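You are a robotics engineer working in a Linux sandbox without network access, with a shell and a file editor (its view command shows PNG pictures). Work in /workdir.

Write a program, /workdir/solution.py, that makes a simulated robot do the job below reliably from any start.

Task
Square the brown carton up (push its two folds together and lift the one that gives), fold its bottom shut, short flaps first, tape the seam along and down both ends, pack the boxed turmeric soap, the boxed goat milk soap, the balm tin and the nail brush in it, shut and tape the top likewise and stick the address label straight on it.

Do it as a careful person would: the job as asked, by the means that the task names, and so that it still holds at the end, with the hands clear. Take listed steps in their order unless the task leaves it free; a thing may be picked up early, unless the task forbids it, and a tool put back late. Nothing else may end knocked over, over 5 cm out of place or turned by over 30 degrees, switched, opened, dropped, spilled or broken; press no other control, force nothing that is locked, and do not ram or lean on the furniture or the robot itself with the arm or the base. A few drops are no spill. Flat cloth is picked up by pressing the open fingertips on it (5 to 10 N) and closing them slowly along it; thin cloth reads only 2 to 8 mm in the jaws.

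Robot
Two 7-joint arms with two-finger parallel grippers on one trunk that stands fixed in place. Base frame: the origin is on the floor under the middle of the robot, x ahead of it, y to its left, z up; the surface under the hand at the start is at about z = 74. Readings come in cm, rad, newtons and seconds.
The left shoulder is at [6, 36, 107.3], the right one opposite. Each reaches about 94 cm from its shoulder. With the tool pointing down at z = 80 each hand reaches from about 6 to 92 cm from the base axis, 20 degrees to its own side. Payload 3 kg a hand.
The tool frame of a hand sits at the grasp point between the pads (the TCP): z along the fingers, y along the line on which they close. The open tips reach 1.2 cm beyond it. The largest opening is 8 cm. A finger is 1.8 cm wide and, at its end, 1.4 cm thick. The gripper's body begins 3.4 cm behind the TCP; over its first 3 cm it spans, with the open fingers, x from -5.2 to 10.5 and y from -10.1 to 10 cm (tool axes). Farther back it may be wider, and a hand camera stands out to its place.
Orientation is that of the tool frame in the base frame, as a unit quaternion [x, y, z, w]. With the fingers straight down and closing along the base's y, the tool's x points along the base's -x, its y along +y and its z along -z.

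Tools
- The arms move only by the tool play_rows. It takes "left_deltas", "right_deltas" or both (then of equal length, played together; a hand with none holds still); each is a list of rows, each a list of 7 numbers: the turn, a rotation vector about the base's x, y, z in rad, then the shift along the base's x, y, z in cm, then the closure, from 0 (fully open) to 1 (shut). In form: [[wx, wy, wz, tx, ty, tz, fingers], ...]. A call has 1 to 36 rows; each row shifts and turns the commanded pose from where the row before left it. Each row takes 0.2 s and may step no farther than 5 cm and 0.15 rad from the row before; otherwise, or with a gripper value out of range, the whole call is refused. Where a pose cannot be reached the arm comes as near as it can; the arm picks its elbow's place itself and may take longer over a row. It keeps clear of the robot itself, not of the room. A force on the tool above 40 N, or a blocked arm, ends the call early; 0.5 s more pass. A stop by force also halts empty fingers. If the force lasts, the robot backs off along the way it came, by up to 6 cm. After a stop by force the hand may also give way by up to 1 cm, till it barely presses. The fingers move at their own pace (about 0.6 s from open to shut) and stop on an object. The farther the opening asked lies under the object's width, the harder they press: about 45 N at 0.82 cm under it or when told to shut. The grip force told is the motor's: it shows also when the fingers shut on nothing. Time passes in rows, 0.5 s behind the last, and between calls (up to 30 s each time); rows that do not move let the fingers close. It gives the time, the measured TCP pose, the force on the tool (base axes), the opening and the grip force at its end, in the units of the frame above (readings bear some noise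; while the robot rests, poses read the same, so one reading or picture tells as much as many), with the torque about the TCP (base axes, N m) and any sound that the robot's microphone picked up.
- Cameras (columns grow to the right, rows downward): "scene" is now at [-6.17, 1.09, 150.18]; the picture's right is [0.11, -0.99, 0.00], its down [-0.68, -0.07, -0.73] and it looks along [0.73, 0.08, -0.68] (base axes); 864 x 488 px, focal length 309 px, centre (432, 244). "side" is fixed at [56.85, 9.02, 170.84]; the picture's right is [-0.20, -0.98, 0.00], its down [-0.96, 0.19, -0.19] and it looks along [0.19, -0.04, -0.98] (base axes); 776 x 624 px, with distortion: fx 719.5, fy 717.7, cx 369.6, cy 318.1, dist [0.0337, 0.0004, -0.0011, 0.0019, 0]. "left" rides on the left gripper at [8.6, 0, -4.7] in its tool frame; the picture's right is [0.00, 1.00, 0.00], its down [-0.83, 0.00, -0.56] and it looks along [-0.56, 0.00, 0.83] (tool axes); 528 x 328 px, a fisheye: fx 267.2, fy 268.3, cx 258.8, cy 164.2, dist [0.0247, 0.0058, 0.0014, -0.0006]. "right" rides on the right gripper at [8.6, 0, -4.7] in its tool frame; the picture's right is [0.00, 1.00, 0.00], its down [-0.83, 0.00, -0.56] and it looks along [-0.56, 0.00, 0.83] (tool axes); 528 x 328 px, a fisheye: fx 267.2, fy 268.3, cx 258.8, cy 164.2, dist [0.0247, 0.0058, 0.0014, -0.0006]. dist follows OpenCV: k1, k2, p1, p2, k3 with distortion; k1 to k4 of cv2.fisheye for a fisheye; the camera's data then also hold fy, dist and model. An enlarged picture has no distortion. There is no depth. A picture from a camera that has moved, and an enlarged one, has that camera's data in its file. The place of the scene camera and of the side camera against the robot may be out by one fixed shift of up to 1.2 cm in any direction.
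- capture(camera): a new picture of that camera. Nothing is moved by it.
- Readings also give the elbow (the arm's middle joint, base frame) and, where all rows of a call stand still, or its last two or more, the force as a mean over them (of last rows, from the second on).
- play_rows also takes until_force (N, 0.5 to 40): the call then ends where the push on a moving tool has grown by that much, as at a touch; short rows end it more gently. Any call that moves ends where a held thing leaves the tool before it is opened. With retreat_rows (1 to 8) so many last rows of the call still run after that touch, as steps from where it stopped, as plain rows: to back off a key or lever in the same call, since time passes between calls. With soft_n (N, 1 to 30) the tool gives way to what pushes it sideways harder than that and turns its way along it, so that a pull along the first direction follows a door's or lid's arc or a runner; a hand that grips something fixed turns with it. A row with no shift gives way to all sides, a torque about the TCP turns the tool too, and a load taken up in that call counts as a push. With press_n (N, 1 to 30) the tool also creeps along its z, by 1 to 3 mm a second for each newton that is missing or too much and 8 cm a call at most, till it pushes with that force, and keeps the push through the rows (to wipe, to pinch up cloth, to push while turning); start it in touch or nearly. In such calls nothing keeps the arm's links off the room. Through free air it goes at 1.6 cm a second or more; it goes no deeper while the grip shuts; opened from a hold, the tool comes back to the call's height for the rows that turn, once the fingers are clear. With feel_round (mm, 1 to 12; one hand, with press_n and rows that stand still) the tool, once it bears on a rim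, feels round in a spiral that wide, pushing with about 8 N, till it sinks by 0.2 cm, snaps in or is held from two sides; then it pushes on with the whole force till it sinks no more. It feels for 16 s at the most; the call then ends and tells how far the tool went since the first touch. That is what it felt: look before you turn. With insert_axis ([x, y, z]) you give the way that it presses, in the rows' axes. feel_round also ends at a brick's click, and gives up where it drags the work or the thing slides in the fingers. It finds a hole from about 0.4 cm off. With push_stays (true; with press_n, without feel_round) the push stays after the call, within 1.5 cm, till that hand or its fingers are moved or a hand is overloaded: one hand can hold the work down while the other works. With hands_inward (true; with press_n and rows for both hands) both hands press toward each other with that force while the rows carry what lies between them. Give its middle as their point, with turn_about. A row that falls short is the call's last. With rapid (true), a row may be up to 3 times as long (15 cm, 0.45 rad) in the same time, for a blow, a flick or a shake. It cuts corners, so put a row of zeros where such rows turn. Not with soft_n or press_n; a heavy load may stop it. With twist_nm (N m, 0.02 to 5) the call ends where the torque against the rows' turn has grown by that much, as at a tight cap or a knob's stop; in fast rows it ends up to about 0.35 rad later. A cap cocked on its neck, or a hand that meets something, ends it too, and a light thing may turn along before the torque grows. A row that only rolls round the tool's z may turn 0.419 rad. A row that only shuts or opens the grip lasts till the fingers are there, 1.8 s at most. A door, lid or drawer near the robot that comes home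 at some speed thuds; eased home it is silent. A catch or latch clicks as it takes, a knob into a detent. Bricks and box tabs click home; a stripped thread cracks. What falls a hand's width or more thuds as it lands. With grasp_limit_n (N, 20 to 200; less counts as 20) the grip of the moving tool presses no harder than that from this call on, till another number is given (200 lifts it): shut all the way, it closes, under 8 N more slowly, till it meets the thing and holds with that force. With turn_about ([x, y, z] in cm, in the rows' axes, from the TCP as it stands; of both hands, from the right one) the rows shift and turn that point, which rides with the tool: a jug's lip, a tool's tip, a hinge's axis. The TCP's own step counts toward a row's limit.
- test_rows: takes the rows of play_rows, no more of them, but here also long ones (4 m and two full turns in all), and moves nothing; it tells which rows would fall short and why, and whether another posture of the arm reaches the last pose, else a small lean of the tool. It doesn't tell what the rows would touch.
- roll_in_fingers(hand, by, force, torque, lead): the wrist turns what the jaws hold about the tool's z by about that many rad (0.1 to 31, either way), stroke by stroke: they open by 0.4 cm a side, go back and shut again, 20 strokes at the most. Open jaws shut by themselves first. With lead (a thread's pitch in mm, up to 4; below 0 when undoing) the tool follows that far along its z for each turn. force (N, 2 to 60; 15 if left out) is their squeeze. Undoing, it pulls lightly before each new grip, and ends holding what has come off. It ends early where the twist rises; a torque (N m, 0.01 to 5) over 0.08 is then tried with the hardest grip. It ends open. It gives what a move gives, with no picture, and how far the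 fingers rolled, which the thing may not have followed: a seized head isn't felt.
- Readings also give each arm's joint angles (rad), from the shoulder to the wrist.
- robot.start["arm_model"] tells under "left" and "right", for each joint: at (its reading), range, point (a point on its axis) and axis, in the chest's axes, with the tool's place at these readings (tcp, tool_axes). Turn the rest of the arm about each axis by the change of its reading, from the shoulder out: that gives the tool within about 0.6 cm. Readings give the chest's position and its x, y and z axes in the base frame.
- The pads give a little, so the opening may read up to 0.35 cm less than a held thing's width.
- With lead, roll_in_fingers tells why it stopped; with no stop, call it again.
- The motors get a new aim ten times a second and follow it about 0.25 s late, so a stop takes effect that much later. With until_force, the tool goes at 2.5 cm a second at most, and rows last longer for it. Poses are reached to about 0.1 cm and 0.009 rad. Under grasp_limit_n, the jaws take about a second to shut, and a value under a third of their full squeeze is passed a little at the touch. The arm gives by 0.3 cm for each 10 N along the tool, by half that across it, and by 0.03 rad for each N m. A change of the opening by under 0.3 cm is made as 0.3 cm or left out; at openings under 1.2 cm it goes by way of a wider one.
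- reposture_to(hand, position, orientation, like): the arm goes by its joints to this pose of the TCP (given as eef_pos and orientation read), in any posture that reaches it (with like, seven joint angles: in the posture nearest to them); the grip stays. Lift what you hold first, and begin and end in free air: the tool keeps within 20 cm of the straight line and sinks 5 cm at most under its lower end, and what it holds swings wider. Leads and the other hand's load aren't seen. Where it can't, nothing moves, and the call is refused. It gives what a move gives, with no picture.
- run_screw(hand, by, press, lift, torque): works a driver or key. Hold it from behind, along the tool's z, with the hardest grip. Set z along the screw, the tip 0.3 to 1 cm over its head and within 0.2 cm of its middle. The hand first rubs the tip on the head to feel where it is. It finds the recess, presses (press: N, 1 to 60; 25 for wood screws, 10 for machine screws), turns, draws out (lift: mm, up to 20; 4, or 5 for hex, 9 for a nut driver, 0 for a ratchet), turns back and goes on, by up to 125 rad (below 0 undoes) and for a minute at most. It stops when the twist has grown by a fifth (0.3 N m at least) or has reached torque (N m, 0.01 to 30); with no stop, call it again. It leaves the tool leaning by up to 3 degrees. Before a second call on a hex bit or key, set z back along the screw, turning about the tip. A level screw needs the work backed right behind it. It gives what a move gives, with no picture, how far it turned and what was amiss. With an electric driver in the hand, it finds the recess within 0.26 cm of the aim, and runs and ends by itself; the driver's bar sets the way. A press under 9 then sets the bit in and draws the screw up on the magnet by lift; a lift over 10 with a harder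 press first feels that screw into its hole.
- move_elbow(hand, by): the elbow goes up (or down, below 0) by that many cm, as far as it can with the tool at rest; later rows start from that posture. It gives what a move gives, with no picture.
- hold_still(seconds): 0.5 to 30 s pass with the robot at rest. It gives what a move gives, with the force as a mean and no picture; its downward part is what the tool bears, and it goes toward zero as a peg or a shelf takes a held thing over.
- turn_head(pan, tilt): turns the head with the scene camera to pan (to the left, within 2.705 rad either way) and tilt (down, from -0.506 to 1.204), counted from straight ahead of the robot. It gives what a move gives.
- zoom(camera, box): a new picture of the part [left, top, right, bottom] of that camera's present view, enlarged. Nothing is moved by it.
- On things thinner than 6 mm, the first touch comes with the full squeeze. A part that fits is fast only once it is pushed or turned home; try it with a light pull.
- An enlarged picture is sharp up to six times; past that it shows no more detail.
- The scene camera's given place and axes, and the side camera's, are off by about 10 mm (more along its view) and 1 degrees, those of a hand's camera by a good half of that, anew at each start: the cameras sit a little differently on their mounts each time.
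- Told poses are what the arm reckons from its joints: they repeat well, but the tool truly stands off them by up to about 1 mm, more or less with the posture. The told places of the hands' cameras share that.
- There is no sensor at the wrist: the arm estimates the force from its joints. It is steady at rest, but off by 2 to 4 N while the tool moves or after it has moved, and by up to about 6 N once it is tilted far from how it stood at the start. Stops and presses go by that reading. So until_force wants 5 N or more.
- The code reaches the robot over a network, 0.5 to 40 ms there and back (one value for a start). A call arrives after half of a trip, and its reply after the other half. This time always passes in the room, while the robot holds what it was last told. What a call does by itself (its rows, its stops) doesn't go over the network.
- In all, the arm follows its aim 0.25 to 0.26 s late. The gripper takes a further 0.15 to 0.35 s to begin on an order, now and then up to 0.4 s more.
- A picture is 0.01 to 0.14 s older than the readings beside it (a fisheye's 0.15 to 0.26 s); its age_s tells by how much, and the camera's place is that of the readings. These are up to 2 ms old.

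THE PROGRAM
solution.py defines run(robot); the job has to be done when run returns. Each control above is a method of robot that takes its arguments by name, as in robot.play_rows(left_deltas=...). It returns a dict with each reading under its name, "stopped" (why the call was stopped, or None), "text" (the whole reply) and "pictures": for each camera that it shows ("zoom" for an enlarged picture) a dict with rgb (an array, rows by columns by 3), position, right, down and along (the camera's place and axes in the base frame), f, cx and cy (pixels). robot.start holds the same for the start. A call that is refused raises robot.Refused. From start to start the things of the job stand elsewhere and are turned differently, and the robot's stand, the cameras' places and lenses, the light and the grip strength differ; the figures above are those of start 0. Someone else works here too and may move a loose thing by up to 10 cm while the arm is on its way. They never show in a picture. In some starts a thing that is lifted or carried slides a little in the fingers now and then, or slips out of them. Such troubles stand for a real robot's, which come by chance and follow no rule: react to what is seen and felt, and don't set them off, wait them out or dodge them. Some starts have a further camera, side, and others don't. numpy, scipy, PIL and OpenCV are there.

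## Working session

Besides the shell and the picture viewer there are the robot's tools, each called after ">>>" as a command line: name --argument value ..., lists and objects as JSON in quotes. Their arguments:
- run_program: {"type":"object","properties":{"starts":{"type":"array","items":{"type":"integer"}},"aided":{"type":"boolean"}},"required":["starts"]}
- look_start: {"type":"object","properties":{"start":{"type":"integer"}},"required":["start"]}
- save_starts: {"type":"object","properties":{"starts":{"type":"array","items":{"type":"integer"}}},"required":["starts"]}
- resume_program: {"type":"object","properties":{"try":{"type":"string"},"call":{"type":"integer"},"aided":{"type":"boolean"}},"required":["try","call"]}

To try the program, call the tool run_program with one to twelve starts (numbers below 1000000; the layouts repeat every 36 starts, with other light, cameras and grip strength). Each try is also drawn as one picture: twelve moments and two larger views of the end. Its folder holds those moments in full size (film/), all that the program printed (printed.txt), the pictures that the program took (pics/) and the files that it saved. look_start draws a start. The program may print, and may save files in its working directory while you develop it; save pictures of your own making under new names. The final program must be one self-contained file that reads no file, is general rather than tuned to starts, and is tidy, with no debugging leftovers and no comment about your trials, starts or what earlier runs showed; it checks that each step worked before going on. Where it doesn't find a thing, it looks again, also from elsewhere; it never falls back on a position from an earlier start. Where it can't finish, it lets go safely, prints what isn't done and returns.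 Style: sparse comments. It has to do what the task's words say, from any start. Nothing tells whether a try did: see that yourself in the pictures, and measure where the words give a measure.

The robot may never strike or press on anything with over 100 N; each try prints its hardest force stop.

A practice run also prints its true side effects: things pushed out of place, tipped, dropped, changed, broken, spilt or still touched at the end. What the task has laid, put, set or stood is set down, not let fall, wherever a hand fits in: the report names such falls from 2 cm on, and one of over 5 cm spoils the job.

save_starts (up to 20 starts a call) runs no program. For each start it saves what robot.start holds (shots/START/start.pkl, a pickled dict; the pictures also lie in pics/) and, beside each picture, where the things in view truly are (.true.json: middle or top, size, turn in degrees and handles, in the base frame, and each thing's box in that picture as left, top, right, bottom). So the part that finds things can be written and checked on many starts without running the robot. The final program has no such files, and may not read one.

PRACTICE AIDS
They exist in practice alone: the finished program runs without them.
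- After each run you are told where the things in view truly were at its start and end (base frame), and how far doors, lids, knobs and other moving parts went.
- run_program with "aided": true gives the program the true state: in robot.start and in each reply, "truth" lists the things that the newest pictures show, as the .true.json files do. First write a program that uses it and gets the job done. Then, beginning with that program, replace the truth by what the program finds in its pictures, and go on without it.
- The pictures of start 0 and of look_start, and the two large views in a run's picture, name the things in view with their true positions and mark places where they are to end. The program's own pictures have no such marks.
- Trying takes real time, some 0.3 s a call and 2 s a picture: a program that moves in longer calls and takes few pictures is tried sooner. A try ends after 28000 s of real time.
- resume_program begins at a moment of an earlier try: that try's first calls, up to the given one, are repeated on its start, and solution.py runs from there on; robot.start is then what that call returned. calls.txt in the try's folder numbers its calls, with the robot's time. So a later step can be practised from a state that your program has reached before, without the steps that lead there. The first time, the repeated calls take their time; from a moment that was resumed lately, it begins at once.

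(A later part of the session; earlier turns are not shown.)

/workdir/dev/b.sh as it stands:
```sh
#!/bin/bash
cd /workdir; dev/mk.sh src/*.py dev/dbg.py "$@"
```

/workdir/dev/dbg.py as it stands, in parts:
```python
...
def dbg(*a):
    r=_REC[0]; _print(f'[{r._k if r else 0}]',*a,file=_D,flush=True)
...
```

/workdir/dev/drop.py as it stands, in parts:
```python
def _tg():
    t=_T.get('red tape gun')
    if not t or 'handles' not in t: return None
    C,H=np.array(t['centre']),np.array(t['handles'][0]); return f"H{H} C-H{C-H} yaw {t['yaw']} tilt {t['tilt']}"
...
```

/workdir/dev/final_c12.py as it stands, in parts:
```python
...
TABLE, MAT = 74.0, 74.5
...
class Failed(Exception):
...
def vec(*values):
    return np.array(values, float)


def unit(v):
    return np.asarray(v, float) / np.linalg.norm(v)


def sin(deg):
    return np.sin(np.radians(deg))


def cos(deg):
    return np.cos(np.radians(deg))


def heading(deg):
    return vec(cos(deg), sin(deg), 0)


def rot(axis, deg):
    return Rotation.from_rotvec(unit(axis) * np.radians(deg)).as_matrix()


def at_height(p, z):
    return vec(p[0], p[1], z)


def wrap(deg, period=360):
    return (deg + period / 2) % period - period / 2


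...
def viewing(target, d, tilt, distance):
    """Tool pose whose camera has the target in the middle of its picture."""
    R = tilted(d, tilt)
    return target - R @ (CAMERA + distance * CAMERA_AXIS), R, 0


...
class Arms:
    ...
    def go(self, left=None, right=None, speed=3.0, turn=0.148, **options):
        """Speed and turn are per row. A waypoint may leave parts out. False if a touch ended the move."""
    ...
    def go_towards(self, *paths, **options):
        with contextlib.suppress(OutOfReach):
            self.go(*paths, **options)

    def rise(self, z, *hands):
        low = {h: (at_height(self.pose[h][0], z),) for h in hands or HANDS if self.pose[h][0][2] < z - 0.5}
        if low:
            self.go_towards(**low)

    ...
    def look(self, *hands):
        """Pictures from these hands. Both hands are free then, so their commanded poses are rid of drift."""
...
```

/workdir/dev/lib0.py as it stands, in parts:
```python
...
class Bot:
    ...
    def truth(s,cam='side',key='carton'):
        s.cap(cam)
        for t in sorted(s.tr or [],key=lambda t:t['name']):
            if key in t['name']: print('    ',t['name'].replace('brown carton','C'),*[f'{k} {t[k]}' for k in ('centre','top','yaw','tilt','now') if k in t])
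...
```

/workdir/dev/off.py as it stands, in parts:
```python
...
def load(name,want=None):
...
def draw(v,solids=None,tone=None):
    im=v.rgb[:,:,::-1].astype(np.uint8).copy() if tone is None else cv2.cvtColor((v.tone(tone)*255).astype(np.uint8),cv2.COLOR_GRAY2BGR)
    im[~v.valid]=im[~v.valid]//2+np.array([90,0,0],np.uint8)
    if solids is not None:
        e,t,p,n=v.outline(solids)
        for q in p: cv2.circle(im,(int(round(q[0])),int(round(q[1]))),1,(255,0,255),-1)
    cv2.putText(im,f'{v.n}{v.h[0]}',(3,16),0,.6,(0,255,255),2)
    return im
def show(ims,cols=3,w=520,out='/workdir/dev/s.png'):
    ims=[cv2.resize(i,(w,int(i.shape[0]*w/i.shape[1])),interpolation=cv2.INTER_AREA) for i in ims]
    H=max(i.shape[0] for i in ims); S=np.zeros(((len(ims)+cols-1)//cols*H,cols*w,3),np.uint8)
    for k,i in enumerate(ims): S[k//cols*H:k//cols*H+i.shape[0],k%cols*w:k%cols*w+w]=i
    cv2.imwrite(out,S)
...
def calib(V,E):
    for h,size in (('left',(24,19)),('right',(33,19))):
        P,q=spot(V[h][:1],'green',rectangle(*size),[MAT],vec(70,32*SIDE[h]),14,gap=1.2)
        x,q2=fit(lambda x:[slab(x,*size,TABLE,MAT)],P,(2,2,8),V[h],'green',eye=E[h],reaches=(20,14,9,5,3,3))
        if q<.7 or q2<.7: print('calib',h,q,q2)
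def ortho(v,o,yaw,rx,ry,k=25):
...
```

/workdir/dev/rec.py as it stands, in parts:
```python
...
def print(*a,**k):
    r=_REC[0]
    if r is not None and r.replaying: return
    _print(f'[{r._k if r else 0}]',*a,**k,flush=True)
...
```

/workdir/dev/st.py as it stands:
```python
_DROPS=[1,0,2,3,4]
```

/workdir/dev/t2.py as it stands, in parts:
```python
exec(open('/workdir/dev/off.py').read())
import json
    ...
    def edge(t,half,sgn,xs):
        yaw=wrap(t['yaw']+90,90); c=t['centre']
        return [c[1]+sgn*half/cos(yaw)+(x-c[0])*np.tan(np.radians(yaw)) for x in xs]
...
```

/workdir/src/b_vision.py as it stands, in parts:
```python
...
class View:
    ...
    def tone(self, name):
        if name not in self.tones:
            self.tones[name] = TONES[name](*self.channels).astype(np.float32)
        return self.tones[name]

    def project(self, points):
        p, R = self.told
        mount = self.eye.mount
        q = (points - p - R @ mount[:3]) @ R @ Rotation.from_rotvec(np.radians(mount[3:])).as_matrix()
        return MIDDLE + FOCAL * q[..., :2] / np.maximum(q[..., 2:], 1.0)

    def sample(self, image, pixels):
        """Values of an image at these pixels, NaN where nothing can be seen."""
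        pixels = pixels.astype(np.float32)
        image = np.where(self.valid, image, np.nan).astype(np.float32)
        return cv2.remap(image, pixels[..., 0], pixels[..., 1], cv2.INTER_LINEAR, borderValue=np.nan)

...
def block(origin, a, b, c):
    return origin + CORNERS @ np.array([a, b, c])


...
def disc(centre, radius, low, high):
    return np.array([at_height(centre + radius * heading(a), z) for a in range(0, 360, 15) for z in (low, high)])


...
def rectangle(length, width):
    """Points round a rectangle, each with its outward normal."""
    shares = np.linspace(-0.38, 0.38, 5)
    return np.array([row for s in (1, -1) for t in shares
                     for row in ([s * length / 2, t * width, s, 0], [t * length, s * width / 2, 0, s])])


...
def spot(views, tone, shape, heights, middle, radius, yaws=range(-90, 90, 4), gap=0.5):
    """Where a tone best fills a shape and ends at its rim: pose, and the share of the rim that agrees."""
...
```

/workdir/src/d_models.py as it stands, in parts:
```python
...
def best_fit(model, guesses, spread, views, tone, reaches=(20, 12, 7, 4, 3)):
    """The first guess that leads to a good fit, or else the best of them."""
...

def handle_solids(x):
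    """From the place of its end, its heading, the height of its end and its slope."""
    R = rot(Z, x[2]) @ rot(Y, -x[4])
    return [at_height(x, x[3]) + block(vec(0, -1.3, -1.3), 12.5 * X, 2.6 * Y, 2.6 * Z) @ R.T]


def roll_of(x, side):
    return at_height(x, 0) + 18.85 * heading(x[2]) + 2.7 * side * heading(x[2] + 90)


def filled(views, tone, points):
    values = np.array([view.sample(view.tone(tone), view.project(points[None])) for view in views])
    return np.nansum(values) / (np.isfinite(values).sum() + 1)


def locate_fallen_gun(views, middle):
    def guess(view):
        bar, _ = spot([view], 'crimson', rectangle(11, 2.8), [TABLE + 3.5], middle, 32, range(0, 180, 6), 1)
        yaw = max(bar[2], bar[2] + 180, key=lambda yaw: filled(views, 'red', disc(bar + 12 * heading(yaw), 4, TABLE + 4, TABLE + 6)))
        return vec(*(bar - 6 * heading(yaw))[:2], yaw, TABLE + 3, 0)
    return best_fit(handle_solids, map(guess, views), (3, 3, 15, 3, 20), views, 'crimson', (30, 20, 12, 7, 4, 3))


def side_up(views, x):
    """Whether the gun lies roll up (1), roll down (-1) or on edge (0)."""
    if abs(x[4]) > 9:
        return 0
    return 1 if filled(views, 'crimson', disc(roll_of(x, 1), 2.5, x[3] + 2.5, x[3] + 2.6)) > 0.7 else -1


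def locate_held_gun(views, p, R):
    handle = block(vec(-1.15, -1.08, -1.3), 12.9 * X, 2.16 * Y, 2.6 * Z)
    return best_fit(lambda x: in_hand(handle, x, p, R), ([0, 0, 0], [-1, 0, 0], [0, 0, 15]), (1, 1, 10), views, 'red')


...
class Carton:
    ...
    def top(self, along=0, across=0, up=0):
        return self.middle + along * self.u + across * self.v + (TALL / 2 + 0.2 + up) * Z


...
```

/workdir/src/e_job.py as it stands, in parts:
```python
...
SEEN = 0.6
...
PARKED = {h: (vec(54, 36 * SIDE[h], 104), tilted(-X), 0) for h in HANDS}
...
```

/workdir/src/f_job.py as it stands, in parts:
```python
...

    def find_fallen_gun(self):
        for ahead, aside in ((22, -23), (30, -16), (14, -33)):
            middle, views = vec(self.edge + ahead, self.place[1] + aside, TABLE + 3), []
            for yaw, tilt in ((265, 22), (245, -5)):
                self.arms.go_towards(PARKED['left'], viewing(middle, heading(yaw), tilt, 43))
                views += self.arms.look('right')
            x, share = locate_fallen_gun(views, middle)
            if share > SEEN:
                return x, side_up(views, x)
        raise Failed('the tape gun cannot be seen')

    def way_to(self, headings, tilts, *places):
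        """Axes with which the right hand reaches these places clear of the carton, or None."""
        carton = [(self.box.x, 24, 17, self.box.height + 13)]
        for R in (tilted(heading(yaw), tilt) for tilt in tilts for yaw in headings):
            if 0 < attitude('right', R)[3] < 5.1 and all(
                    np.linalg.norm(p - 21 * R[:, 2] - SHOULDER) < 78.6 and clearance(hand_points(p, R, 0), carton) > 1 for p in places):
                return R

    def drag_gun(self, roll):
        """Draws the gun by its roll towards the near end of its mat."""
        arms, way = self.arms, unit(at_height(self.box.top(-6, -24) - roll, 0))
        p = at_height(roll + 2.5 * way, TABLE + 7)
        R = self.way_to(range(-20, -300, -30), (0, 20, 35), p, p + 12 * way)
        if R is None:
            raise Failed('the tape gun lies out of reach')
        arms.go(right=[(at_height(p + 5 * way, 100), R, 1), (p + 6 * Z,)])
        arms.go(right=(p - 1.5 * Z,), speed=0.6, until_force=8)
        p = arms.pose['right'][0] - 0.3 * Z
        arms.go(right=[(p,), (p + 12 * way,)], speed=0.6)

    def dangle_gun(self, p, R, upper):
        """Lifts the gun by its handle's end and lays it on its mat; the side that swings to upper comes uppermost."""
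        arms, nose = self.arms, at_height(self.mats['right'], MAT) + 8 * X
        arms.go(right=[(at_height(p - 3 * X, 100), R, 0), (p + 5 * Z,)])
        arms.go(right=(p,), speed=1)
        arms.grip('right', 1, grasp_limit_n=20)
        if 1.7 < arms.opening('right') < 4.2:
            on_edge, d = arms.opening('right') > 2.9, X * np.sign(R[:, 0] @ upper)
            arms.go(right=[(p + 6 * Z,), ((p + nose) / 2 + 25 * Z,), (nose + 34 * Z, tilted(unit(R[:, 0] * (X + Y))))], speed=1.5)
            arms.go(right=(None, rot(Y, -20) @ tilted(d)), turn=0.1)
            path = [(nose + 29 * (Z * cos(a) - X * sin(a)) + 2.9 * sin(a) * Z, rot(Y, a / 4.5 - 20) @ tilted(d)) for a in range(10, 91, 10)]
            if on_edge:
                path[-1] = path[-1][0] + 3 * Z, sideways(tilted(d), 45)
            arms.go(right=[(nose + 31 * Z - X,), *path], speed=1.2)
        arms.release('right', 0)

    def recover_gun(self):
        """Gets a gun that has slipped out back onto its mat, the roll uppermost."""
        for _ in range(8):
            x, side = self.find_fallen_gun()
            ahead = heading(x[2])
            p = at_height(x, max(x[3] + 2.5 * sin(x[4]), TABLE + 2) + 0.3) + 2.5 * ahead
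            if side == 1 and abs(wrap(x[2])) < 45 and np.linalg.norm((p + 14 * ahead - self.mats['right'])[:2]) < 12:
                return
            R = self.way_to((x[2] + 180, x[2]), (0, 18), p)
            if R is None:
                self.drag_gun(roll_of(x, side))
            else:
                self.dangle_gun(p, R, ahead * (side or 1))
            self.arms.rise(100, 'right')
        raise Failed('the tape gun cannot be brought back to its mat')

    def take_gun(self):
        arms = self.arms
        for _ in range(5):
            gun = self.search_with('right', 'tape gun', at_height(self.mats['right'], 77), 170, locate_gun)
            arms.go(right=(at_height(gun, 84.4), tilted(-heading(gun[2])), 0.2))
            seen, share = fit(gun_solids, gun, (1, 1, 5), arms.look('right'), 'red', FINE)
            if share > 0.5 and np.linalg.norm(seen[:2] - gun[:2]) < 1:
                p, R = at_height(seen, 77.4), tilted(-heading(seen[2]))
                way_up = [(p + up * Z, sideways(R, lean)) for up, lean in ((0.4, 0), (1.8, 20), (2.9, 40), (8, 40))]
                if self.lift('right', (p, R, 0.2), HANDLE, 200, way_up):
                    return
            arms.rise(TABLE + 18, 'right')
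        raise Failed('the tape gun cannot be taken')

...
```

View /workdir/dev/s.png

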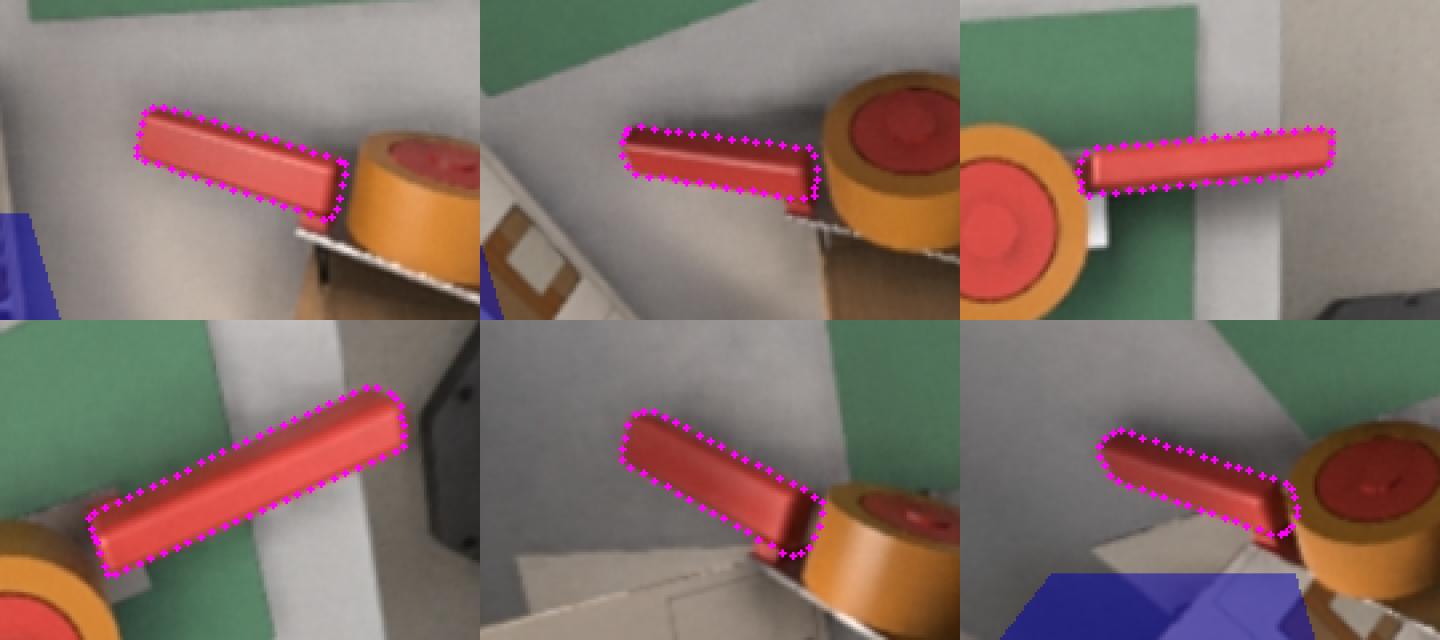

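```bash
cd /workdir; python3 - <<'E'
p='src/d_models.py'; s=open(p).read()
a=s.index('def handle_solids('); b=s.index('def locate_held_gun(')
s=s[:a]+'''def handle_solids(x):
    """From the place of its end, its heading, the height of its end, its slope and its twist."""
    R = rot(Z, x[2]) @ rot(Y, -x[4]) @ rot(X, x[5])
    return [at_height(x, x[3]) + block(vec(0, -1.05, -1.55), 12.9 * X, 2.1 * Y, 3.1 * Z) @ R.T]


def roll_of(x, side):
    return at_height(x, 0) + 18.85 * heading(x[2]) + 2.7 * side * heading(x[2] + 90)


def filled(views, tone, points):
    values = np.array([view.sample(view.tone(tone), view.project(points[None])) for view in views])
    return np.nansum(values) / (np.isfinite(values).sum() + 1)


def locate_fallen_gun(views, middle):
    def guesses():
        for view in views:
            bar, _ = spot([view], 'crimson', rectangle(11, 2.8), [TABLE + 3.5], middle, 32, range(0, 180, 6), 1)
            yaw = max(bar[2], bar[2] + 180, key=lambda yaw: filled(views, 'red', disc(bar + 12 * heading(yaw), 4, 78, 80)))
            for lie in ((TABLE + 3, 0, 0), (TABLE + 1.3, 19, 90)):
                yield [*(bar - 6 * heading(yaw))[:2], yaw, *lie]
    return best_fit(handle_solids, guesses(), (3, 3, 15, 1.5, 8, 8), views, 'crimson', (30, 20, 12, 7, 4, 3))


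def side_up(views, x):
    """Whether the gun lies roll up (1), roll down (-1) or on edge (0)."""
    if x[5] > 45:
        return 0
    return 1 if filled(views, 'crimson', disc(roll_of(x, 1), 2.5, x[3] + 2.5, x[3] + 2.6)) > 0.7 else -1


'''+s[b:]
open(p,'w').write(s)
p='src/f_job.py'; s=open(p).read()
a=s.index('    def drag_gun('); b=s.index('    def dangle_gun(')
s=s[:a]+'''    def shift_gun(self, x, side):
        """Draws the gun by its roll towards the near end of its mat, or tips it over if it stands on edge."""
        arms, roll, across = self.arms, roll_of(x, side), heading(x[2] + 90)
        way = unit(at_height(self.box.top(-6, -24) - roll, 0))
        p = at_height(roll + 2.5 * way, TABLE + 5.5)
        if not side:
            way = across * np.sign(across @ way)
            p = at_height(roll - 6 * way, TABLE + 9)
        R = self.way_to(range(-20, -300, -30), (0, 20, 35), p, p + 12 * way)
        if R is None:
            raise Failed('the tape gun lies out of reach')
        arms.go(right=[(at_height(p - 3 * X, 100), R, 1), (p + 7 * Z,)])
        arms.go(right=(p,), speed=0.6, until_force=8)
        p = arms.pose['right'][0] - 0.4 * Z
        arms.go(right=[(p,), (p + 12 * way,)], speed=0.6)

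'''+s[b:]
s=s.replace("self.drag_gun(roll_of(x, side))","self.shift_gun(x, side)")
open(p,'w').write(s)
E
cat > dev/t.py <<'E'
exec(open('/workdir/dev/off.py').read())
V,E,T=load('099_start151',lambda i:i<41 or i>157)
calib({h:[v for v in V[h] if v.n<41] for h in V},E)
R=[v for v in V['right'] if v.n>157]
for n in (169,188,195,213,220,228,253,269,329,357):
    k=[v.n for v in R].index(n); vs=R[k-1:k+1]
    t=[v.truth.get('red tape gun') for v in vs]; t=[a for a in t if a and 'handles' in a][-1]
    t0=time.time(); x,q=locate_fallen_gun(vs,vec(75,-27))
    print(n,x,'%.2f'%q,side_up(vs,x),handle_solids(x)[0].mean(0),'|',t['handles'][0],t['yaw'],t['tilt'],'%.1fs'%(time.time()-t0))
E
python3 dev/t.py; echo "_DROPS=[0,2,3,4,1]" > dev/st.py; dev/b.sh dev/st.py dev/drop.py @091_start151 145
```

```text
169 [ 85.25 -22.82 165.53  74.88  22.47  91.48] 0.89 0 [ 79.48 -21.33  77.35] | [79.8, -21.5, 77.2] 166.0 90 0.1s
188 [ 50.   -37.75 335.55  77.25   0.13   1.95] 0.87 1 [ 55.87 -40.42  77.27] | [55.3, -40.2, 77.4] -24.0 0 0.1s
195 [ 49.48 -37.96 335.55  76.64   0.    -3.4 ] 0.94 1 [ 55.35 -40.63  76.64] | [55.3, -40.2, 77.4] -24.0 0 0.1s
213 [ 52.83 -39.69  -0.37  77.37  -0.56   1.97] 0.95 1 [ 59.28 -39.73  77.31] | [58.5, -39.7, 77.4] 0.0 0 0.1s
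220 [ 52.61 -39.8   -0.23  77.06   0.81  -3.13] 0.89 1 [ 59.06 -39.83  77.15] | [58.5, -39.7, 77.4] 0.0 0 0.1s
228 [ 52.86 -39.63  -0.61  77.25   0.6    4.49] 0.98 1 [ 59.31 -39.7   77.32] | [58.5, -39.7, 77.4] 0.0 0 0.1s
253 [103.63 -35.55 152.67  75.19  21.67  91.46] 0.85 0 [ 98.31 -32.8   77.57] | [98.8, -33.1, 77.2] 154.0 90 0.1s
269 [101.42 -38.88 138.87  75.22  20.54  92.84] 0.84 0 [ 96.87 -34.9   77.49] | [97.3, -35.4, 77.2] 141.0 90 0.1s
329 [102.8  -41.12 130.25  75.21  19.92  93.8 ] 0.84 0 [ 98.88 -36.49  77.41] | [99.1, -37.1, 77.2] 133.0 90 0.1s
357 [104.3  -40.91 131.64  75.21  20.4   94.32] 0.84 0 [100.28 -36.39  77.46] | [100.6, -37.0, 77.2] 134.0 90 0.1s
```

>>> resume_program --try "091_start151" --call 145 --aided true

```text
start 151: the program ran to its end; ended at 348 s after 96 calls; force stops 0; side effects: none; picture: runs/100_start151/film.png
truly, at the start (base frame, cm): brown carton middle [68.8, -0.1, 74.2], turned -81.0 degrees; boxed turmeric soap middle [62.3, 24.5, 75.8], turned -90.0 degrees; brown carton inside top [64.7, -0.7, 81.8], turned -81.0 degrees; boxed goat milk soap middle [62.9, 36.5, 75.8], turned -86.0 degrees; balm tin middle [72.2, 23.5, 75.8], turned -93.0 degrees; nail brush middle [73.3, 35.5, 75.9], turned -99.0 degrees; address label middle [84.9, 23.3, 81.5], turned -97.0 degrees; brown carton left bottom flap middle [60.2, 2.2, 74.8], turned to 0.0 degrees (shut 90.0, open 0.0); brown carton front bottom flap middle [60.3, -1.4, 74.2], turned to 0.0 degrees (shut 90.0, open 0.0); brown carton back bottom flap middle [62.6, -16.2, 75.1], turned to 0.0 degrees (shut 90.0, open 0.0); brown carton left wall middle [68.3, 3.4, 74.8], turned to 2.0 degrees (shut 90.0, open 0.0); goods mat middle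 [67.8, 30.2, 74.2], turned -93.0 degrees; brown carton back wall middle [71.1, -14.9, 75.1], turned to 178.0 degrees (shut 90.0, open 0.0); brown carton left top flap middle [76.5, 4.7, 74.8], turned to 0.0 degrees (shut 90.0, open 0.0); brown carton front top flap middle [77.4, 1.2, 74.2], turned to 0.0 degrees (shut 90.0, open 0.0); brown carton back top flap middle [79.7, -13.6, 75.1], turned to 0.0 degrees (shut 90.0, open 0.0)
truly, at the end (base frame, cm): brown carton middle [68.5, 3.2, 86.4], turned 163.0 degrees; boxed turmeric soap middle [62.3, 24.5, 75.8], turned -90.0 degrees; brown carton inside top [66.3, -4.2, 90.6], turned 163.0 degrees; boxed goat milk soap middle [62.9, 36.5, 75.8], turned -86.0 degrees; balm tin middle [72.2, 23.5, 75.8], turned -93.0 degrees; nail brush middle [73.3, 35.5, 75.9], turned -99.0 degrees; address label middle [84.9, 23.3, 81.5], turned -97.0 degrees; goods mat middle [67.8, 30.2, 74.2], turned -93.0 degrees; brown carton front bottom flap middle [67.7, 0.3, 93.6], turned to 51.4 degrees (shut 90.0, open 0.0); brown carton right bottom flap middle [59.2, -2.1, 90.7], turned to 92.5 degrees (shut 90.0, open 0.0); tape mat middle [75.0, -39.6, 74.2], turned -92.0 degrees; brown carton right wall middle [55.5, -1.0, 86.4], turned to 89.3 degrees (shut 90.0, open 0.0)
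truly, parts that move: brown carton left bottom flap turns from 90 (shut) to 0 (open) degrees: 0 at the start, 0 to 93.5 on the way, 93.5 at the end; brown carton front bottom flap turns from 90 (shut) to 0 (open) degrees: 0 at the start, 0 to 51.4 on the way, 51.4 at the end; brown carton back bottom flap turns from 90 (shut) to 0 (open) degrees: 0 at the start, 0 to 50.5 on the way, 50.5 at the end; brown carton left wall turns from 90 (shut) to 0 (open) degrees: 2 at the start, 2 to 89.3 on the way, 89.3 at the end; brown carton back wall turns from 90 (shut) to 0 (open) degrees: 178 at the start, 90.7 to 178 on the way, 90.7 at the end; brown carton left top flap turns from 90 (shut) to 0 (open) degrees: 0 at the start, 0 to 0 on the way, 0 at the end; brown carton front top flap turns from 90 (shut) to 0 (open) degrees: 0 at the start, 0 to 0.9 on the way, 0.9 at the end; brown carton back top flap turns from 90 (shut) to 0 (open) degrees: 0 at the start, 0 to 0.9 on the way, 0.9 at the end
```

```bash
cd /workdir; cat > dev/dr.sh <<'E'
#!/bin/bash
grep -E "FALLEN|FAIL|RECOV|DROPPED|shift_gun|stopped|thud|$2ZZZ" /workdir/runs/$1/dbg.txt | sed 's/  */ /g; s/\[ /[/g; s/ H \[[^]]*\] |/ |/; s/ M\[[^]]*\]//; s/ t[0-9.]* / /' | cut -c1-150 | head -${3:-50}
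E
chmod +x dev/dr.sh; dev/dr.sh 100_start151; python3 dev/t.py >/dev/null; cat > dev/v.py <<'E'
exec(open('/workdir/dev/off.py').read())
V,E,T=load(sys.argv[1],lambda i:i>int(sys.argv[2]))
show([draw(v) for v in V['right'][:int(sys.argv[3])]],cols=2,w=600)
E
python3 dev/v.py 100_start151 157 4
```

```text
[157] DROPPED 0
[183] FAIL the tape gun cannot be seen
[210] FAIL the tape gun cannot be seen
[237] FAIL the tape gun cannot be seen
```

View /workdir/dev/s.png

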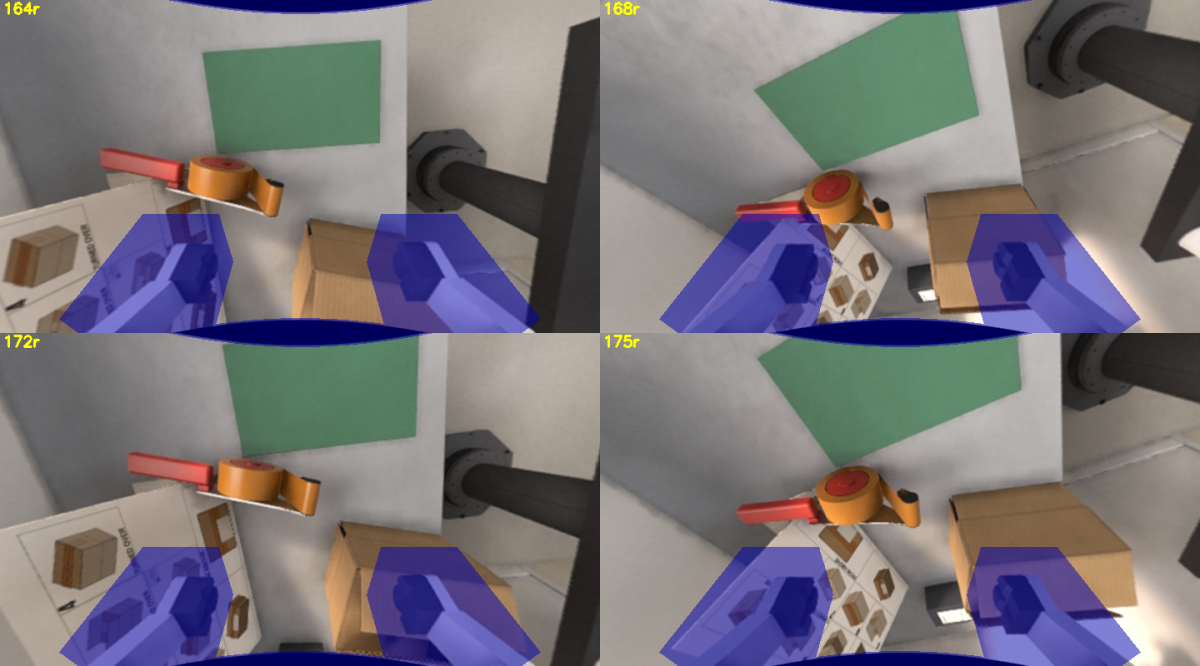

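```bash
cd /workdir; grep LF runs/100_start151/dbg.txt | head -3
```

```text
[168] LF [112.9  -32.4  167.64  75.86  18.57  91.09] 0.51
[175] LF [ 99.   -25.36 317.02  76.69  25.85  90.94] 0.52
[183] LF [ 90.17 -29.96  85.28  77.26   0.57   0.11] 0.31
```

```bash
cd /workdir; python3 - <<'E'
p='src/d_models.py'; s=open(p).read()
a=s.index('def handle_solids('); b=s.index('def locate_held_gun(')
s=s[:a]+'''def on_gun(x, points):
    """Places on a fallen gun; x holds the place of its handle's end, its heading, that end's height, its slope and twist."""
    return at_height(x, x[3]) + points @ (rot(Z, x[2]) @ rot(Y, -x[4]) @ rot(X, x[5])).T


def filled(views, tone, points):
    values = np.array([view.sample(view.tone(tone), view.project(points[None])) for view in views])
    return np.nansum(values) / (np.isfinite(values).sum() + 1)


def locate_fallen_gun(views, middle):
    """It may lie flat, or on edge with its nose or its handle in the air."""
    def guesses():
        for view, (height, slope, twist) in itertools.product(views, ((77, 0, 0), (77.3, 19, 90), (88, -45, 90))):
            bar, _ = spot([view], 'crimson', rectangle(11 * cos(slope), 2.8), [height + 0.5], middle, 32, range(0, 180, 6), 1)
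            yaw = max(bar[2], bar[2] + 180, key=lambda yaw: filled(views, 'red', disc(bar + 11 * heading(yaw), 4, 78, 80)))
            yield [*(bar - 6 * cos(slope) * heading(yaw))[:2], yaw, height - 6 * sin(slope), slope, twist]
    handle = block(vec(0, -1.05, -1.55), 12.9 * X, 2.1 * Y, 3.1 * Z)
    return best_fit(lambda x: [on_gun(x, handle)], guesses(), (3, 3, 15, 3, 12, 8), views, 'crimson', (30, 20, 12, 7, 4, 3))


'''+s[b:]
open(p,'w').write(s)
E
cat > dev/t.py <<'E'
exec(open('/workdir/dev/off.py').read())
for run,ns in (('100_start151',(168,175,183)),('099_start151',(169,188,213,253,329))):
  V,E,T=load(run,lambda i:i<41 or 157<i<190 or any(n-9<i<=n for n in ns))
  calib({h:[v for v in V[h] if v.n<41] for h in V},E)
  R=[v for v in V['right'] if v.n>157]
  for n in ns:
    k=[v.n for v in R].index(n); vs=R[k-1:k+1]
    t=[v.truth.get('red tape gun') for v in vs]; t=[a for a in t if a and 'handles' in a]; t=t[-1] if t else None
    t0=time.time(); x,q=locate_fallen_gun(vs,vec(75,-27))
    print(n,x,'%.2f'%q,on_gun(x,vec(6.1,0,0)),on_gun(x,vec(18.85,-2.7,0)),'|',*([t['handles'][0],t['yaw'],t['tilt']] if t else []),'%.1fs'%(time.time()-t0))
    if n==168: show([ortho(v,vec(0,0,74),0,(70,115),(-45,10),k=10) for v in vs],cols=2,w=450)
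E
python3 dev/t.py
```

```text
168 [109.6  -32.57 161.92  79.38   0.91   6.52] 0.53 [103.8  -30.67  79.48] [ 92.51 -24.16  79.38] | [102.2, -31.0, 81.8] 162.0 90 0.3s
175 [108.06 -32.67 164.27  81.04   6.87   4.89] 0.77 [102.23 -31.03  81.77] [ 90.75 -25.    83.06] | [102.2, -31.0, 81.8] 162.0 90 0.3s
183 [ 76.09 -41.62  46.26  92.03 -42.42  90.18] 0.24 [ 79.21 -38.37  87.91] [ 84.45 -32.88  77.32] | [102.2, -31.0, 81.8] 162.0 90 0.3s
169 [ 85.25 -22.77 165.91  74.8   23.1   91.36] 0.90 [ 79.8  -21.41  77.19] [ 67.39 -18.36  79.71] | [79.8, -21.5, 77.2] 166.0 90 0.1s
188 [ 50.01 -37.76 335.56  77.28  -0.02   1.91] 0.87 [ 55.56 -40.28  77.28] [ 66.06 -48.01  77.18] | [55.3, -40.2, 77.4] -24.0 0 0.1s
213 [ 52.83 -39.7   -0.34  77.4   -0.83   1.91] 0.95 [ 58.93 -39.73  77.32] [ 71.66 -42.51  77.04] | [58.5, -39.7, 77.4] 0.0 0 0.1s
253 [103.57 -35.58 152.4   75.23  21.74  91.37] 0.84 [ 98.55 -32.95  77.49] [ 87.14 -27.06  79.7 ] | [98.8, -33.1, 77.2] 154.0 90 0.1s
329 [102.86 -41.11 130.65  75.15  20.42  93.53] 0.88 [ 99.13 -36.77  77.27] [ 90.61 -27.1   79.2 ] | [99.1, -37.1, 77.2] 133.0 90 0.1s
```

View /workdir/dev/s.png

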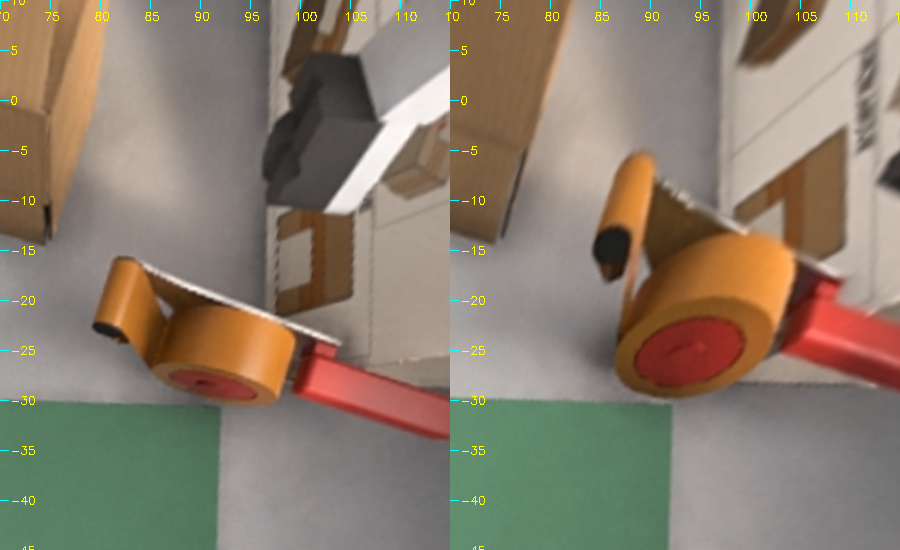

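```bash
cd /workdir; python3 - <<'E'
p='src/d_models.py'; s=open(p).read()
a=s.index('def locate_fallen_gun('); b=s.index('def locate_held_gun(')
s=s[:a]+'''def locate_fallen_gun(views, middle):
    """It may lie flat, stand on edge with its nose in the air, or lean on something."""
    def guesses():
        for view, (height, slope, twist) in itertools.product(views, ((77, 0, 0), (77.3, 19, 90), (82, 0, 90))):
            bar, _ = spot([view], 'crimson', rectangle(11, 2.8), [height + 0.5], middle, 32, range(0, 180, 6), 1)
            yaw = max(bar[2], bar[2] + 180, key=lambda yaw: filled(views, 'red', disc(bar + 12 * heading(yaw), 4, 78, 80)))
            yield [*(bar - 6 * heading(yaw))[:2], yaw, height - 6 * sin(slope), slope, twist]
    handle = block(vec(0, -1.05, -1.55), 12.9 * X, 2.1 * Y, 3.1 * Z)
    return best_fit(lambda x: [on_gun(x, handle)], guesses(), (3, 3, 15, 3, 12, 8), views, 'crimson', (30, 20, 12, 7, 4, 3))


'''+s[b:]
open(p,'w').write(s)
p='src/f_job.py'; s=open(p).read()
a=s.index('    def find_fallen_gun('); b=s.index('    def way_to(')
s=s[:a]+'''    def find_fallen_gun(self):
        """Its pose, and whether its roll is uppermost."""
        for ahead, aside in ((24, -21), (32, -15), (14, -33)):
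            middle, views = vec(self.edge + ahead, self.place[1] + aside, TABLE + 3), []
            for yaw, tilt in ((265, 22), (245, -5)):
                self.arms.go_towards(PARKED['left'], viewing(middle, heading(yaw), tilt, 43))
                views += self.arms.look('right')
            x, share = locate_fallen_gun(views, middle)
            if share > SEEN:
                return x, x[5] < 45 and filled(views, 'crimson', on_gun(x, disc(vec(18.85, 2.7, 0), 2.5, 2.5, 2.6))) > 0.7
        raise Failed('the tape gun cannot be seen')

'''+s[b:]
s=s.replace('''    def shift_gun(self, x, side):''','''    def shift_gun(self, x, roll):''')
s=s.replace('''        arms, roll, across = self.arms, roll_of(x, side), heading(x[2] + 90)''','''        arms, across = self.arms, heading(x[2] + 90)''')
s=s.replace('''        if not side:
''','''        if x[5] > 45:
''')
a=s.index('    def recover_gun('); b=s.index('    def take_gun(')
s=s[:a]+'''    def recover_gun(self):
        """Gets a gun that has slipped out back onto its mat, the roll uppermost."""
        for _ in range(8):
            x, roll_up = self.find_fallen_gun()
            side = 1 if roll_up else -1
            end, roll = on_gun(x, np.array([(2.5, 0, 0), (18.85, 2.7 * side, 0)]))
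            if roll_up and abs(wrap(x[2])) < 45 and np.linalg.norm((roll - self.mats['right'])[:2]) < 12:
                return
            end[2] = max(end[2] + 0.3, TABLE + 2.3)
            R = self.way_to((x[2] + 180, x[2]), (0, 18), end)
            if R is None:
                self.shift_gun(x, roll)
            else:
                self.dangle_gun(end, R, side * heading(x[2]))
            self.arms.rise(100, 'right')
        raise Failed('the tape gun cannot be brought back to its mat')

'''+s[b:]
open(p,'w').write(s)
E
sed -i "s/handle_solids(x)\[0\].mean(0)/on_gun(x,vec(6.1,0,0))/" dev/drop.py; python3 dev/t.py | head -3; dev/b.sh dev/st.py dev/drop.py @100_start151 157
```

```text
168 [107.57 -32.79 162.03  82.09   0.77  88.7 ] 0.81 [101.77 -30.91  82.17] [ 89.63 -26.91  79.65] | [102.2, -31.0, 81.8] 162.0 90 0.2s
175 [107.98 -32.77 162.49  81.55   2.77  89.28] 0.83 [102.17 -30.94  81.85] [ 89.91 -27.03  79.77] | [102.2, -31.0, 81.8] 162.0 90 0.2s
183 [108.89 -32.47 160.3   80.83  -1.38  89.83] 1.00 [103.15 -30.42  80.68] [ 91.22 -26.13  77.68] | [102.2, -31.0, 81.8] 162.0 90 0.2s
```

>>> resume_program --try "100_start151" --call 157 --aided true

```text
start 151: the program ran to its end; ended at 659 s after 271 calls; force stops 1, the hardest at 40 N; side effects: none; picture: runs/101_start151/film.png
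truly, at the start (base frame, cm): brown carton middle [68.8, -0.1, 74.2], turned -81.0 degrees; boxed turmeric soap middle [62.3, 24.5, 75.8], turned -90.0 degrees; brown carton inside top [64.7, -0.7, 81.8], turned -81.0 degrees; boxed goat milk soap middle [62.9, 36.5, 75.8], turned -86.0 degrees; balm tin middle [72.2, 23.5, 75.8], turned -93.0 degrees; nail brush middle [73.3, 35.5, 75.9], turned -99.0 degrees; address label middle [84.9, 23.3, 81.5], turned -97.0 degrees; brown carton left bottom flap middle [60.2, 2.2, 74.8], turned to 0.0 degrees (shut 90.0, open 0.0); brown carton front bottom flap middle [60.3, -1.4, 74.2], turned to 0.0 degrees (shut 90.0, open 0.0); brown carton back bottom flap middle [62.6, -16.2, 75.1], turned to 0.0 degrees (shut 90.0, open 0.0); brown carton left wall middle [68.3, 3.4, 74.8], turned to 2.0 degrees (shut 90.0, open 0.0); goods mat middle [67.8, 30.2, 74.2], turned -93.0 degrees; brown carton back wall middle [71.1, -14.9, 75.1], turned to 178.0 degrees (shut 90.0, open 0.0); brown carton left top flap middle [76.5, 4.7, 74.8], turned to 0.0 degrees (shut 90.0, open 0.0); brown carton front top flap middle [77.4, 1.2, 74.2], turned to 0.0 degrees (shut 90.0, open 0.0); brown carton back top flap middle [79.7, -13.6, 75.1], turned to 0.0 degrees (shut 90.0, open 0.0)
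truly, at the end (base frame, cm): brown carton middle [68.5, 3.2, 86.4], turned 163.0 degrees; boxed turmeric soap middle [62.3, 24.5, 75.8], turned -90.0 degrees; brown carton inside top [66.3, -4.2, 90.6], turned 163.0 degrees; boxed goat milk soap middle [62.9, 36.5, 75.8], turned -86.0 degrees; balm tin middle [72.2, 23.5, 75.8], turned -93.0 degrees; nail brush middle [73.3, 35.5, 75.9], turned -99.0 degrees; address label middle [84.9, 23.3, 81.5], turned -97.0 degrees; tape mat middle [74.9, -39.7, 74.2], turned -92.0 degrees; goods mat middle [67.8, 30.2, 74.2], turned -93.0 degrees; brown carton back bottom flap middle [64.8, -8.7, 93.6], turned to 50.5 degrees (shut 90.0, open 0.0); red tape gun middle [88.4, -34.9, 77.2], turned -179.0 degrees; brown carton back wall middle [64.0, -11.5, 86.4], turned to 90.7 degrees (shut 90.0, open 0.0); brown carton front bottom flap middle [67.7, 0.3, 93.6], turned to 51.4 degrees (shut 90.0, open 0.0); brown carton left bottom flap middle [73.3, -6.2, 90.6], turned to 93.5 degrees (shut 90.0, open 0.0); brown carton right bottom flap middle [59.2, -2.1, 90.7], turned to 92.5 degrees (shut 90.0, open 0.0); brown carton right wall middle [55.5, -1.0, 86.4], turned to 89.3 degrees (shut 90.0, open 0.0)
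truly, parts that move: brown carton left bottom flap turns from 90 (shut) to 0 (open) degrees: 0 at the start, 0 to 93.5 on the way, 93.5 at the end; brown carton front bottom flap turns from 90 (shut) to 0 (open) degrees: 0 at the start, 0 to 51.4 on the way, 51.4 at the end; brown carton back bottom flap turns from 90 (shut) to 0 (open) degrees: 0 at the start, 0 to 50.5 on the way, 50.5 at the end; brown carton left wall turns from 90 (shut) to 0 (open) degrees: 2 at the start, 2 to 89.3 on the way, 89.3 at the end; brown carton back wall turns from 90 (shut) to 0 (open) degrees: 178 at the start, 90.7 to 178 on the way, 90.7 at the end; brown carton left top flap turns from 90 (shut) to 0 (open) degrees: 0 at the start, 0 to 0 on the way, 0 at the end; brown carton front top flap turns from 90 (shut) to 0 (open) degrees: 0 at the start, 0 to 0.9 on the way, 0.9 at the end; brown carton back top flap turns from 90 (shut) to 0 (open) degrees: 0 at the start, 0 to 0.9 on the way, 0.9 at the end
```

```bash
cd /workdir; dev/dr.sh 101_start151 "" 42
```

```text
[157] DROPPED 0
[168] FALLEN [104.37 -33.04 158.93 75.27 20.63 90.87] False | TRUE H[99.4 -31.2 77.2] C-H[-8.9 3.1 1.7] yaw 161.0 tilt 90
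[169] go shift_gun:1155 r [89.1 -20.83 90.1 ] F[0 0 -2] w0.0
[170] go shift_gun:1156 r [89.17 -20.82 83.99] F[-1 0 0] w0.0 >> stopped in row 12 (right hand): the force on the tool changed by as much as was asked
[171] go shift_gun:1158 r [84.79 -32.04 83.61] F[-1 1 -1] w0.0
[196] FALLEN [102.3 -37.52 179.04 76.14 6.11 -5.92] False | TRUE H[96.7 -37.1 76.3] C-H[-9.2 2.4 0.9] yaw 176.0 tilt 174
[197] go shift_gun:1155 r [81.19 -33.95 86.45] F[-1 0 -1] w0.0
[198] go shift_gun:1156 r [81.18 -33.97 81.95] F[-1 1 0] w0.0 >> stopped in row 9 (right hand): the force on the tool changed by as much as was asked;
[199] go shift_gun:1158 r [69.82 -30.37 81.55] F[0 -1 -1] w0.0
[209] FALLEN [102.39 -37.8 174.89 76.02 2.07 -1.01] False | TRUE H[96.7 -37.3 76.3] C-H[-9.2 2.5 0.9] yaw 175.0 tilt 174
[210] go shift_gun:1155 r [81.38 -32.97 86.6 ] F[0 0 0] w0.0
[211] go shift_gun:1156 r [81.34 -32.91 81.78] F[-1 0 1] w0.0 >> stopped in row 10 (right hand): the force on the tool changed by as much as was asked
[212] go shift_gun:1158 r [69.83 -29.97 81.39] F[1 0 0] w0.0
[237] FALLEN [102.37 -36.92 180.48 76.1 5.95 -5.38] False | TRUE H[96.7 -36.7 76.3] C-H[-9.3 2.1 0.9] yaw 178.0 tilt 174
[238] go shift_gun:1155 r [81.17 -33.77 86.54] F[0 0 1] w0.0
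[239] go shift_gun:1156 r [81.21 -33.79 81.99] F[-1 1 0] w0.0 >> stopped in row 10 (right hand): the force on the tool changed by as much as was asked
[240] go shift_gun:1158 r [69.77 -30.29 81.49] F[1 0 0] w0.0
[265] FALLEN [102.37 -36.9 180.4 76.1 5.88 -5.12] False | TRUE H[96.7 -36.7 76.3] C-H[-9.3 2.1 0.9] yaw 178.0 tilt 174
[266] go shift_gun:1155 r [81.22 -33.66 86.52] F[0 1 0] w0.0
[267] go shift_gun:1156 r [81.18 -33.66 81.92] F[-1 0 0] w0.0 >> stopped in row 10 (right hand): the force on the tool changed by as much as was asked
[268] go shift_gun:1158 r [69.84 -30.27 81.5 ] F[0 -1 0] w0.0
[293] FALLEN [102.04 -37.13 180.08 76.52 5.64 -4.94] False | TRUE H[96.9 -36.7 76.3] C-H[-9.3 2. 0.9] yaw 178.0 tilt 174
[294] go shift_gun:1155 r [80.95 -33.74 86.55] F[-1 0 0] w0.0
[295] go shift_gun:1156 r [80.92 -33.7 81.95] F[-1 -2 0] w0.0 >> stopped in row 10 (right hand): the force on the tool changed by as much as was asked
[296] go shift_gun:1158 r [69.59 -30.12 81.61] F[1 0 0] w0.0
[321] FALLEN [102.91 -36.95 180.48 76.04 5.86 -5.66] False | TRUE H[97.2 -36.7 76.3] C-H[-9.3 1.9 0.9] yaw 178.0 tilt 174
[322] go shift_gun:1155 r [81.89 -33.72 86.58] F[-1 -1 0] w0.0
[323] go shift_gun:1156 r [81.79 -33.73 81.97] F[-1 0 0] w0.0 >> stopped in row 9 (right hand): the force on the tool changed by as much as was asked;
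[324] go shift_gun:1158 r [70.14 -30.44 81.49] F[0 0 1] w0.0
[334] FALLEN [102.99 -37.01 177.68 75.9 1.71 -1.28] False | TRUE H[97.2 -36.8 76.3] C-H[-9.3 2. 0.9] yaw 178.0 tilt 174
[335] go shift_gun:1155 r [81.74 -32.94 86.42] F[0 0 0] w0.0
[336] go shift_gun:1156 r [81.72 -32.96 82. ] F[-1 1 2] w0.0 >> stopped in row 10 (right hand): the force on the tool changed by as much as was asked;
[337] go shift_gun:1158 r [70.19 -29.96 81.6 ] F[0 0 -1] w0.0
[338] FAIL the tape gun cannot be brought back to its mat
[367] FALLEN [102.53 -36.99 180.47 76.43 5.47 -4.32] False | TRUE H[97.2 -36.7 76.3] C-H[-9.3 1.9 0.9] yaw 179.0 tilt 174
[368] go shift_gun:1155 r [81.35 -33.82 86.54] F[0 -1 1] w0.0
[369] go shift_gun:1156 r [81.31 -33.83 81.99] F[0 -1 0] w0.0 >> stopped in row 10 (right hand): the force on the tool changed by as much as was asked
[370] go shift_gun:1158 r [69.98 -30.4 81.56] F[0 0 -1] w0.0
[395] FALLEN [102.43 -37.08 181.24 76.72 5.33 -3.82] False | TRUE H[97.4 -36.7 76.3] C-H[-9.3 1.9 0.9] yaw 179.0 tilt 174
[396] go shift_gun:1155 r [81.32 -34.22 86.49] F[0 0 -1] w0.0
[397] go shift_gun:1156 r [81.29 -34.16 82.03] F[-1 0 0] w0.0 >> stopped in row 9 (right hand): the force on the tool changed by as much as was asked;
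[398] go shift_gun:1158 r [69.81 -30.59 81.64] F[-2 -1 0] w0.0
```

```bash
cd /workdir; grep LF runs/101_start151/dbg.txt | head -9 | sed 's/  */ /g'; cat > dev/t.py <<'E'
exec(open('/workdir/dev/off.py').read())
run=sys.argv[1]; ns=[int(a) for a in sys.argv[2].split(',')]
V,E,T=load(run,lambda i:i<41 or any(n-9<i<=n for n in ns))
calib({h:[v for v in V[h] if v.n<41] for h in V},E)
R=[v for v in V['right'] if v.n>41]; ims=[]
handle = block(vec(0, -1.05, -1.55), 12.9 * X, 2.1 * Y, 3.1 * Z)
for n in ns:
    k=[v.n for v in R].index(n); vs=R[k-1:k+1]
    t=[v.truth.get('red tape gun') for v in vs]; t=[a for a in t if a and 'handles' in a]; t=t[-1] if t else None
    t0=time.time(); x,q=locate_fallen_gun(vs,vec(75,-27))
    print(n,x,'%.2f'%q,on_gun(x,vec(6.1,0,0)),'|',*([t['handles'][0],t['yaw'],t['tilt']] if t else []),'%.1fs'%(time.time()-t0))
    for v in vs:
        m=[on_gun(x,handle)]; c=v.project(m[0]).mean(0).astype(int); im=draw(v,m); a,b=np.clip(c[1]-70,0,260),np.clip(c[0]-70,0,510); ims.append(im[a:a+140,b:b+210])
show(ims,cols=4,w=380)
E
python3 dev/t.py 101_start151 181,188,196,209
```

```text
[168] LF [104.37 -33.04 158.93 75.27 20.63 90.87] 0.83
[181] LF [102.42 -37.53 176.43 76.03 3.5 -1.39] 0.59
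[188] LF [ 93.21 -37.03 -2.68 76.03 3.14 1.71] 0.49
[196] LF [102.3 -37.52 179.04 76.14 6.11 -5.92] 0.69
[209] LF [102.39 -37.8 174.89 76.02 2.07 -1.01] 0.60
[222] LF [102.46 -36.96 176.69 76.05 0.01 -1.61] 0.59
[229] LF [ 93.04 -36.78 -0.66 76.01 2.59 1.08] 0.49
[237] LF [102.37 -36.92 180.48 76.1 5.95 -5.38] 0.71
[250] LF [102.5 -36.95 176.86 75.95 1.81 -1.81] 0.58
181 [102.5  -37.54 175.3   75.96   2.15  -0.99] 0.63 [ 96.42 -37.04  76.19] | [96.7, -37.1, 76.3] 176.0 174 0.3s
188 [102.56 -37.52 176.88  76.07  -2.43  -1.73] 0.57 [ 96.48 -37.19  75.81] | [96.7, -37.1, 76.3] 176.0 174 0.3s
196 [102.39 -37.52 177.31  76.05   5.49  -5.63] 0.64 [ 96.32 -37.23  76.63] | [96.7, -37.1, 76.3] 176.0 174 0.3s
209 [102.32 -37.82 174.8   76.07   2.44  -1.28] 0.60 [ 96.25 -37.27  76.33] | [96.7, -37.3, 76.3] 175.0 174 0.3s
```

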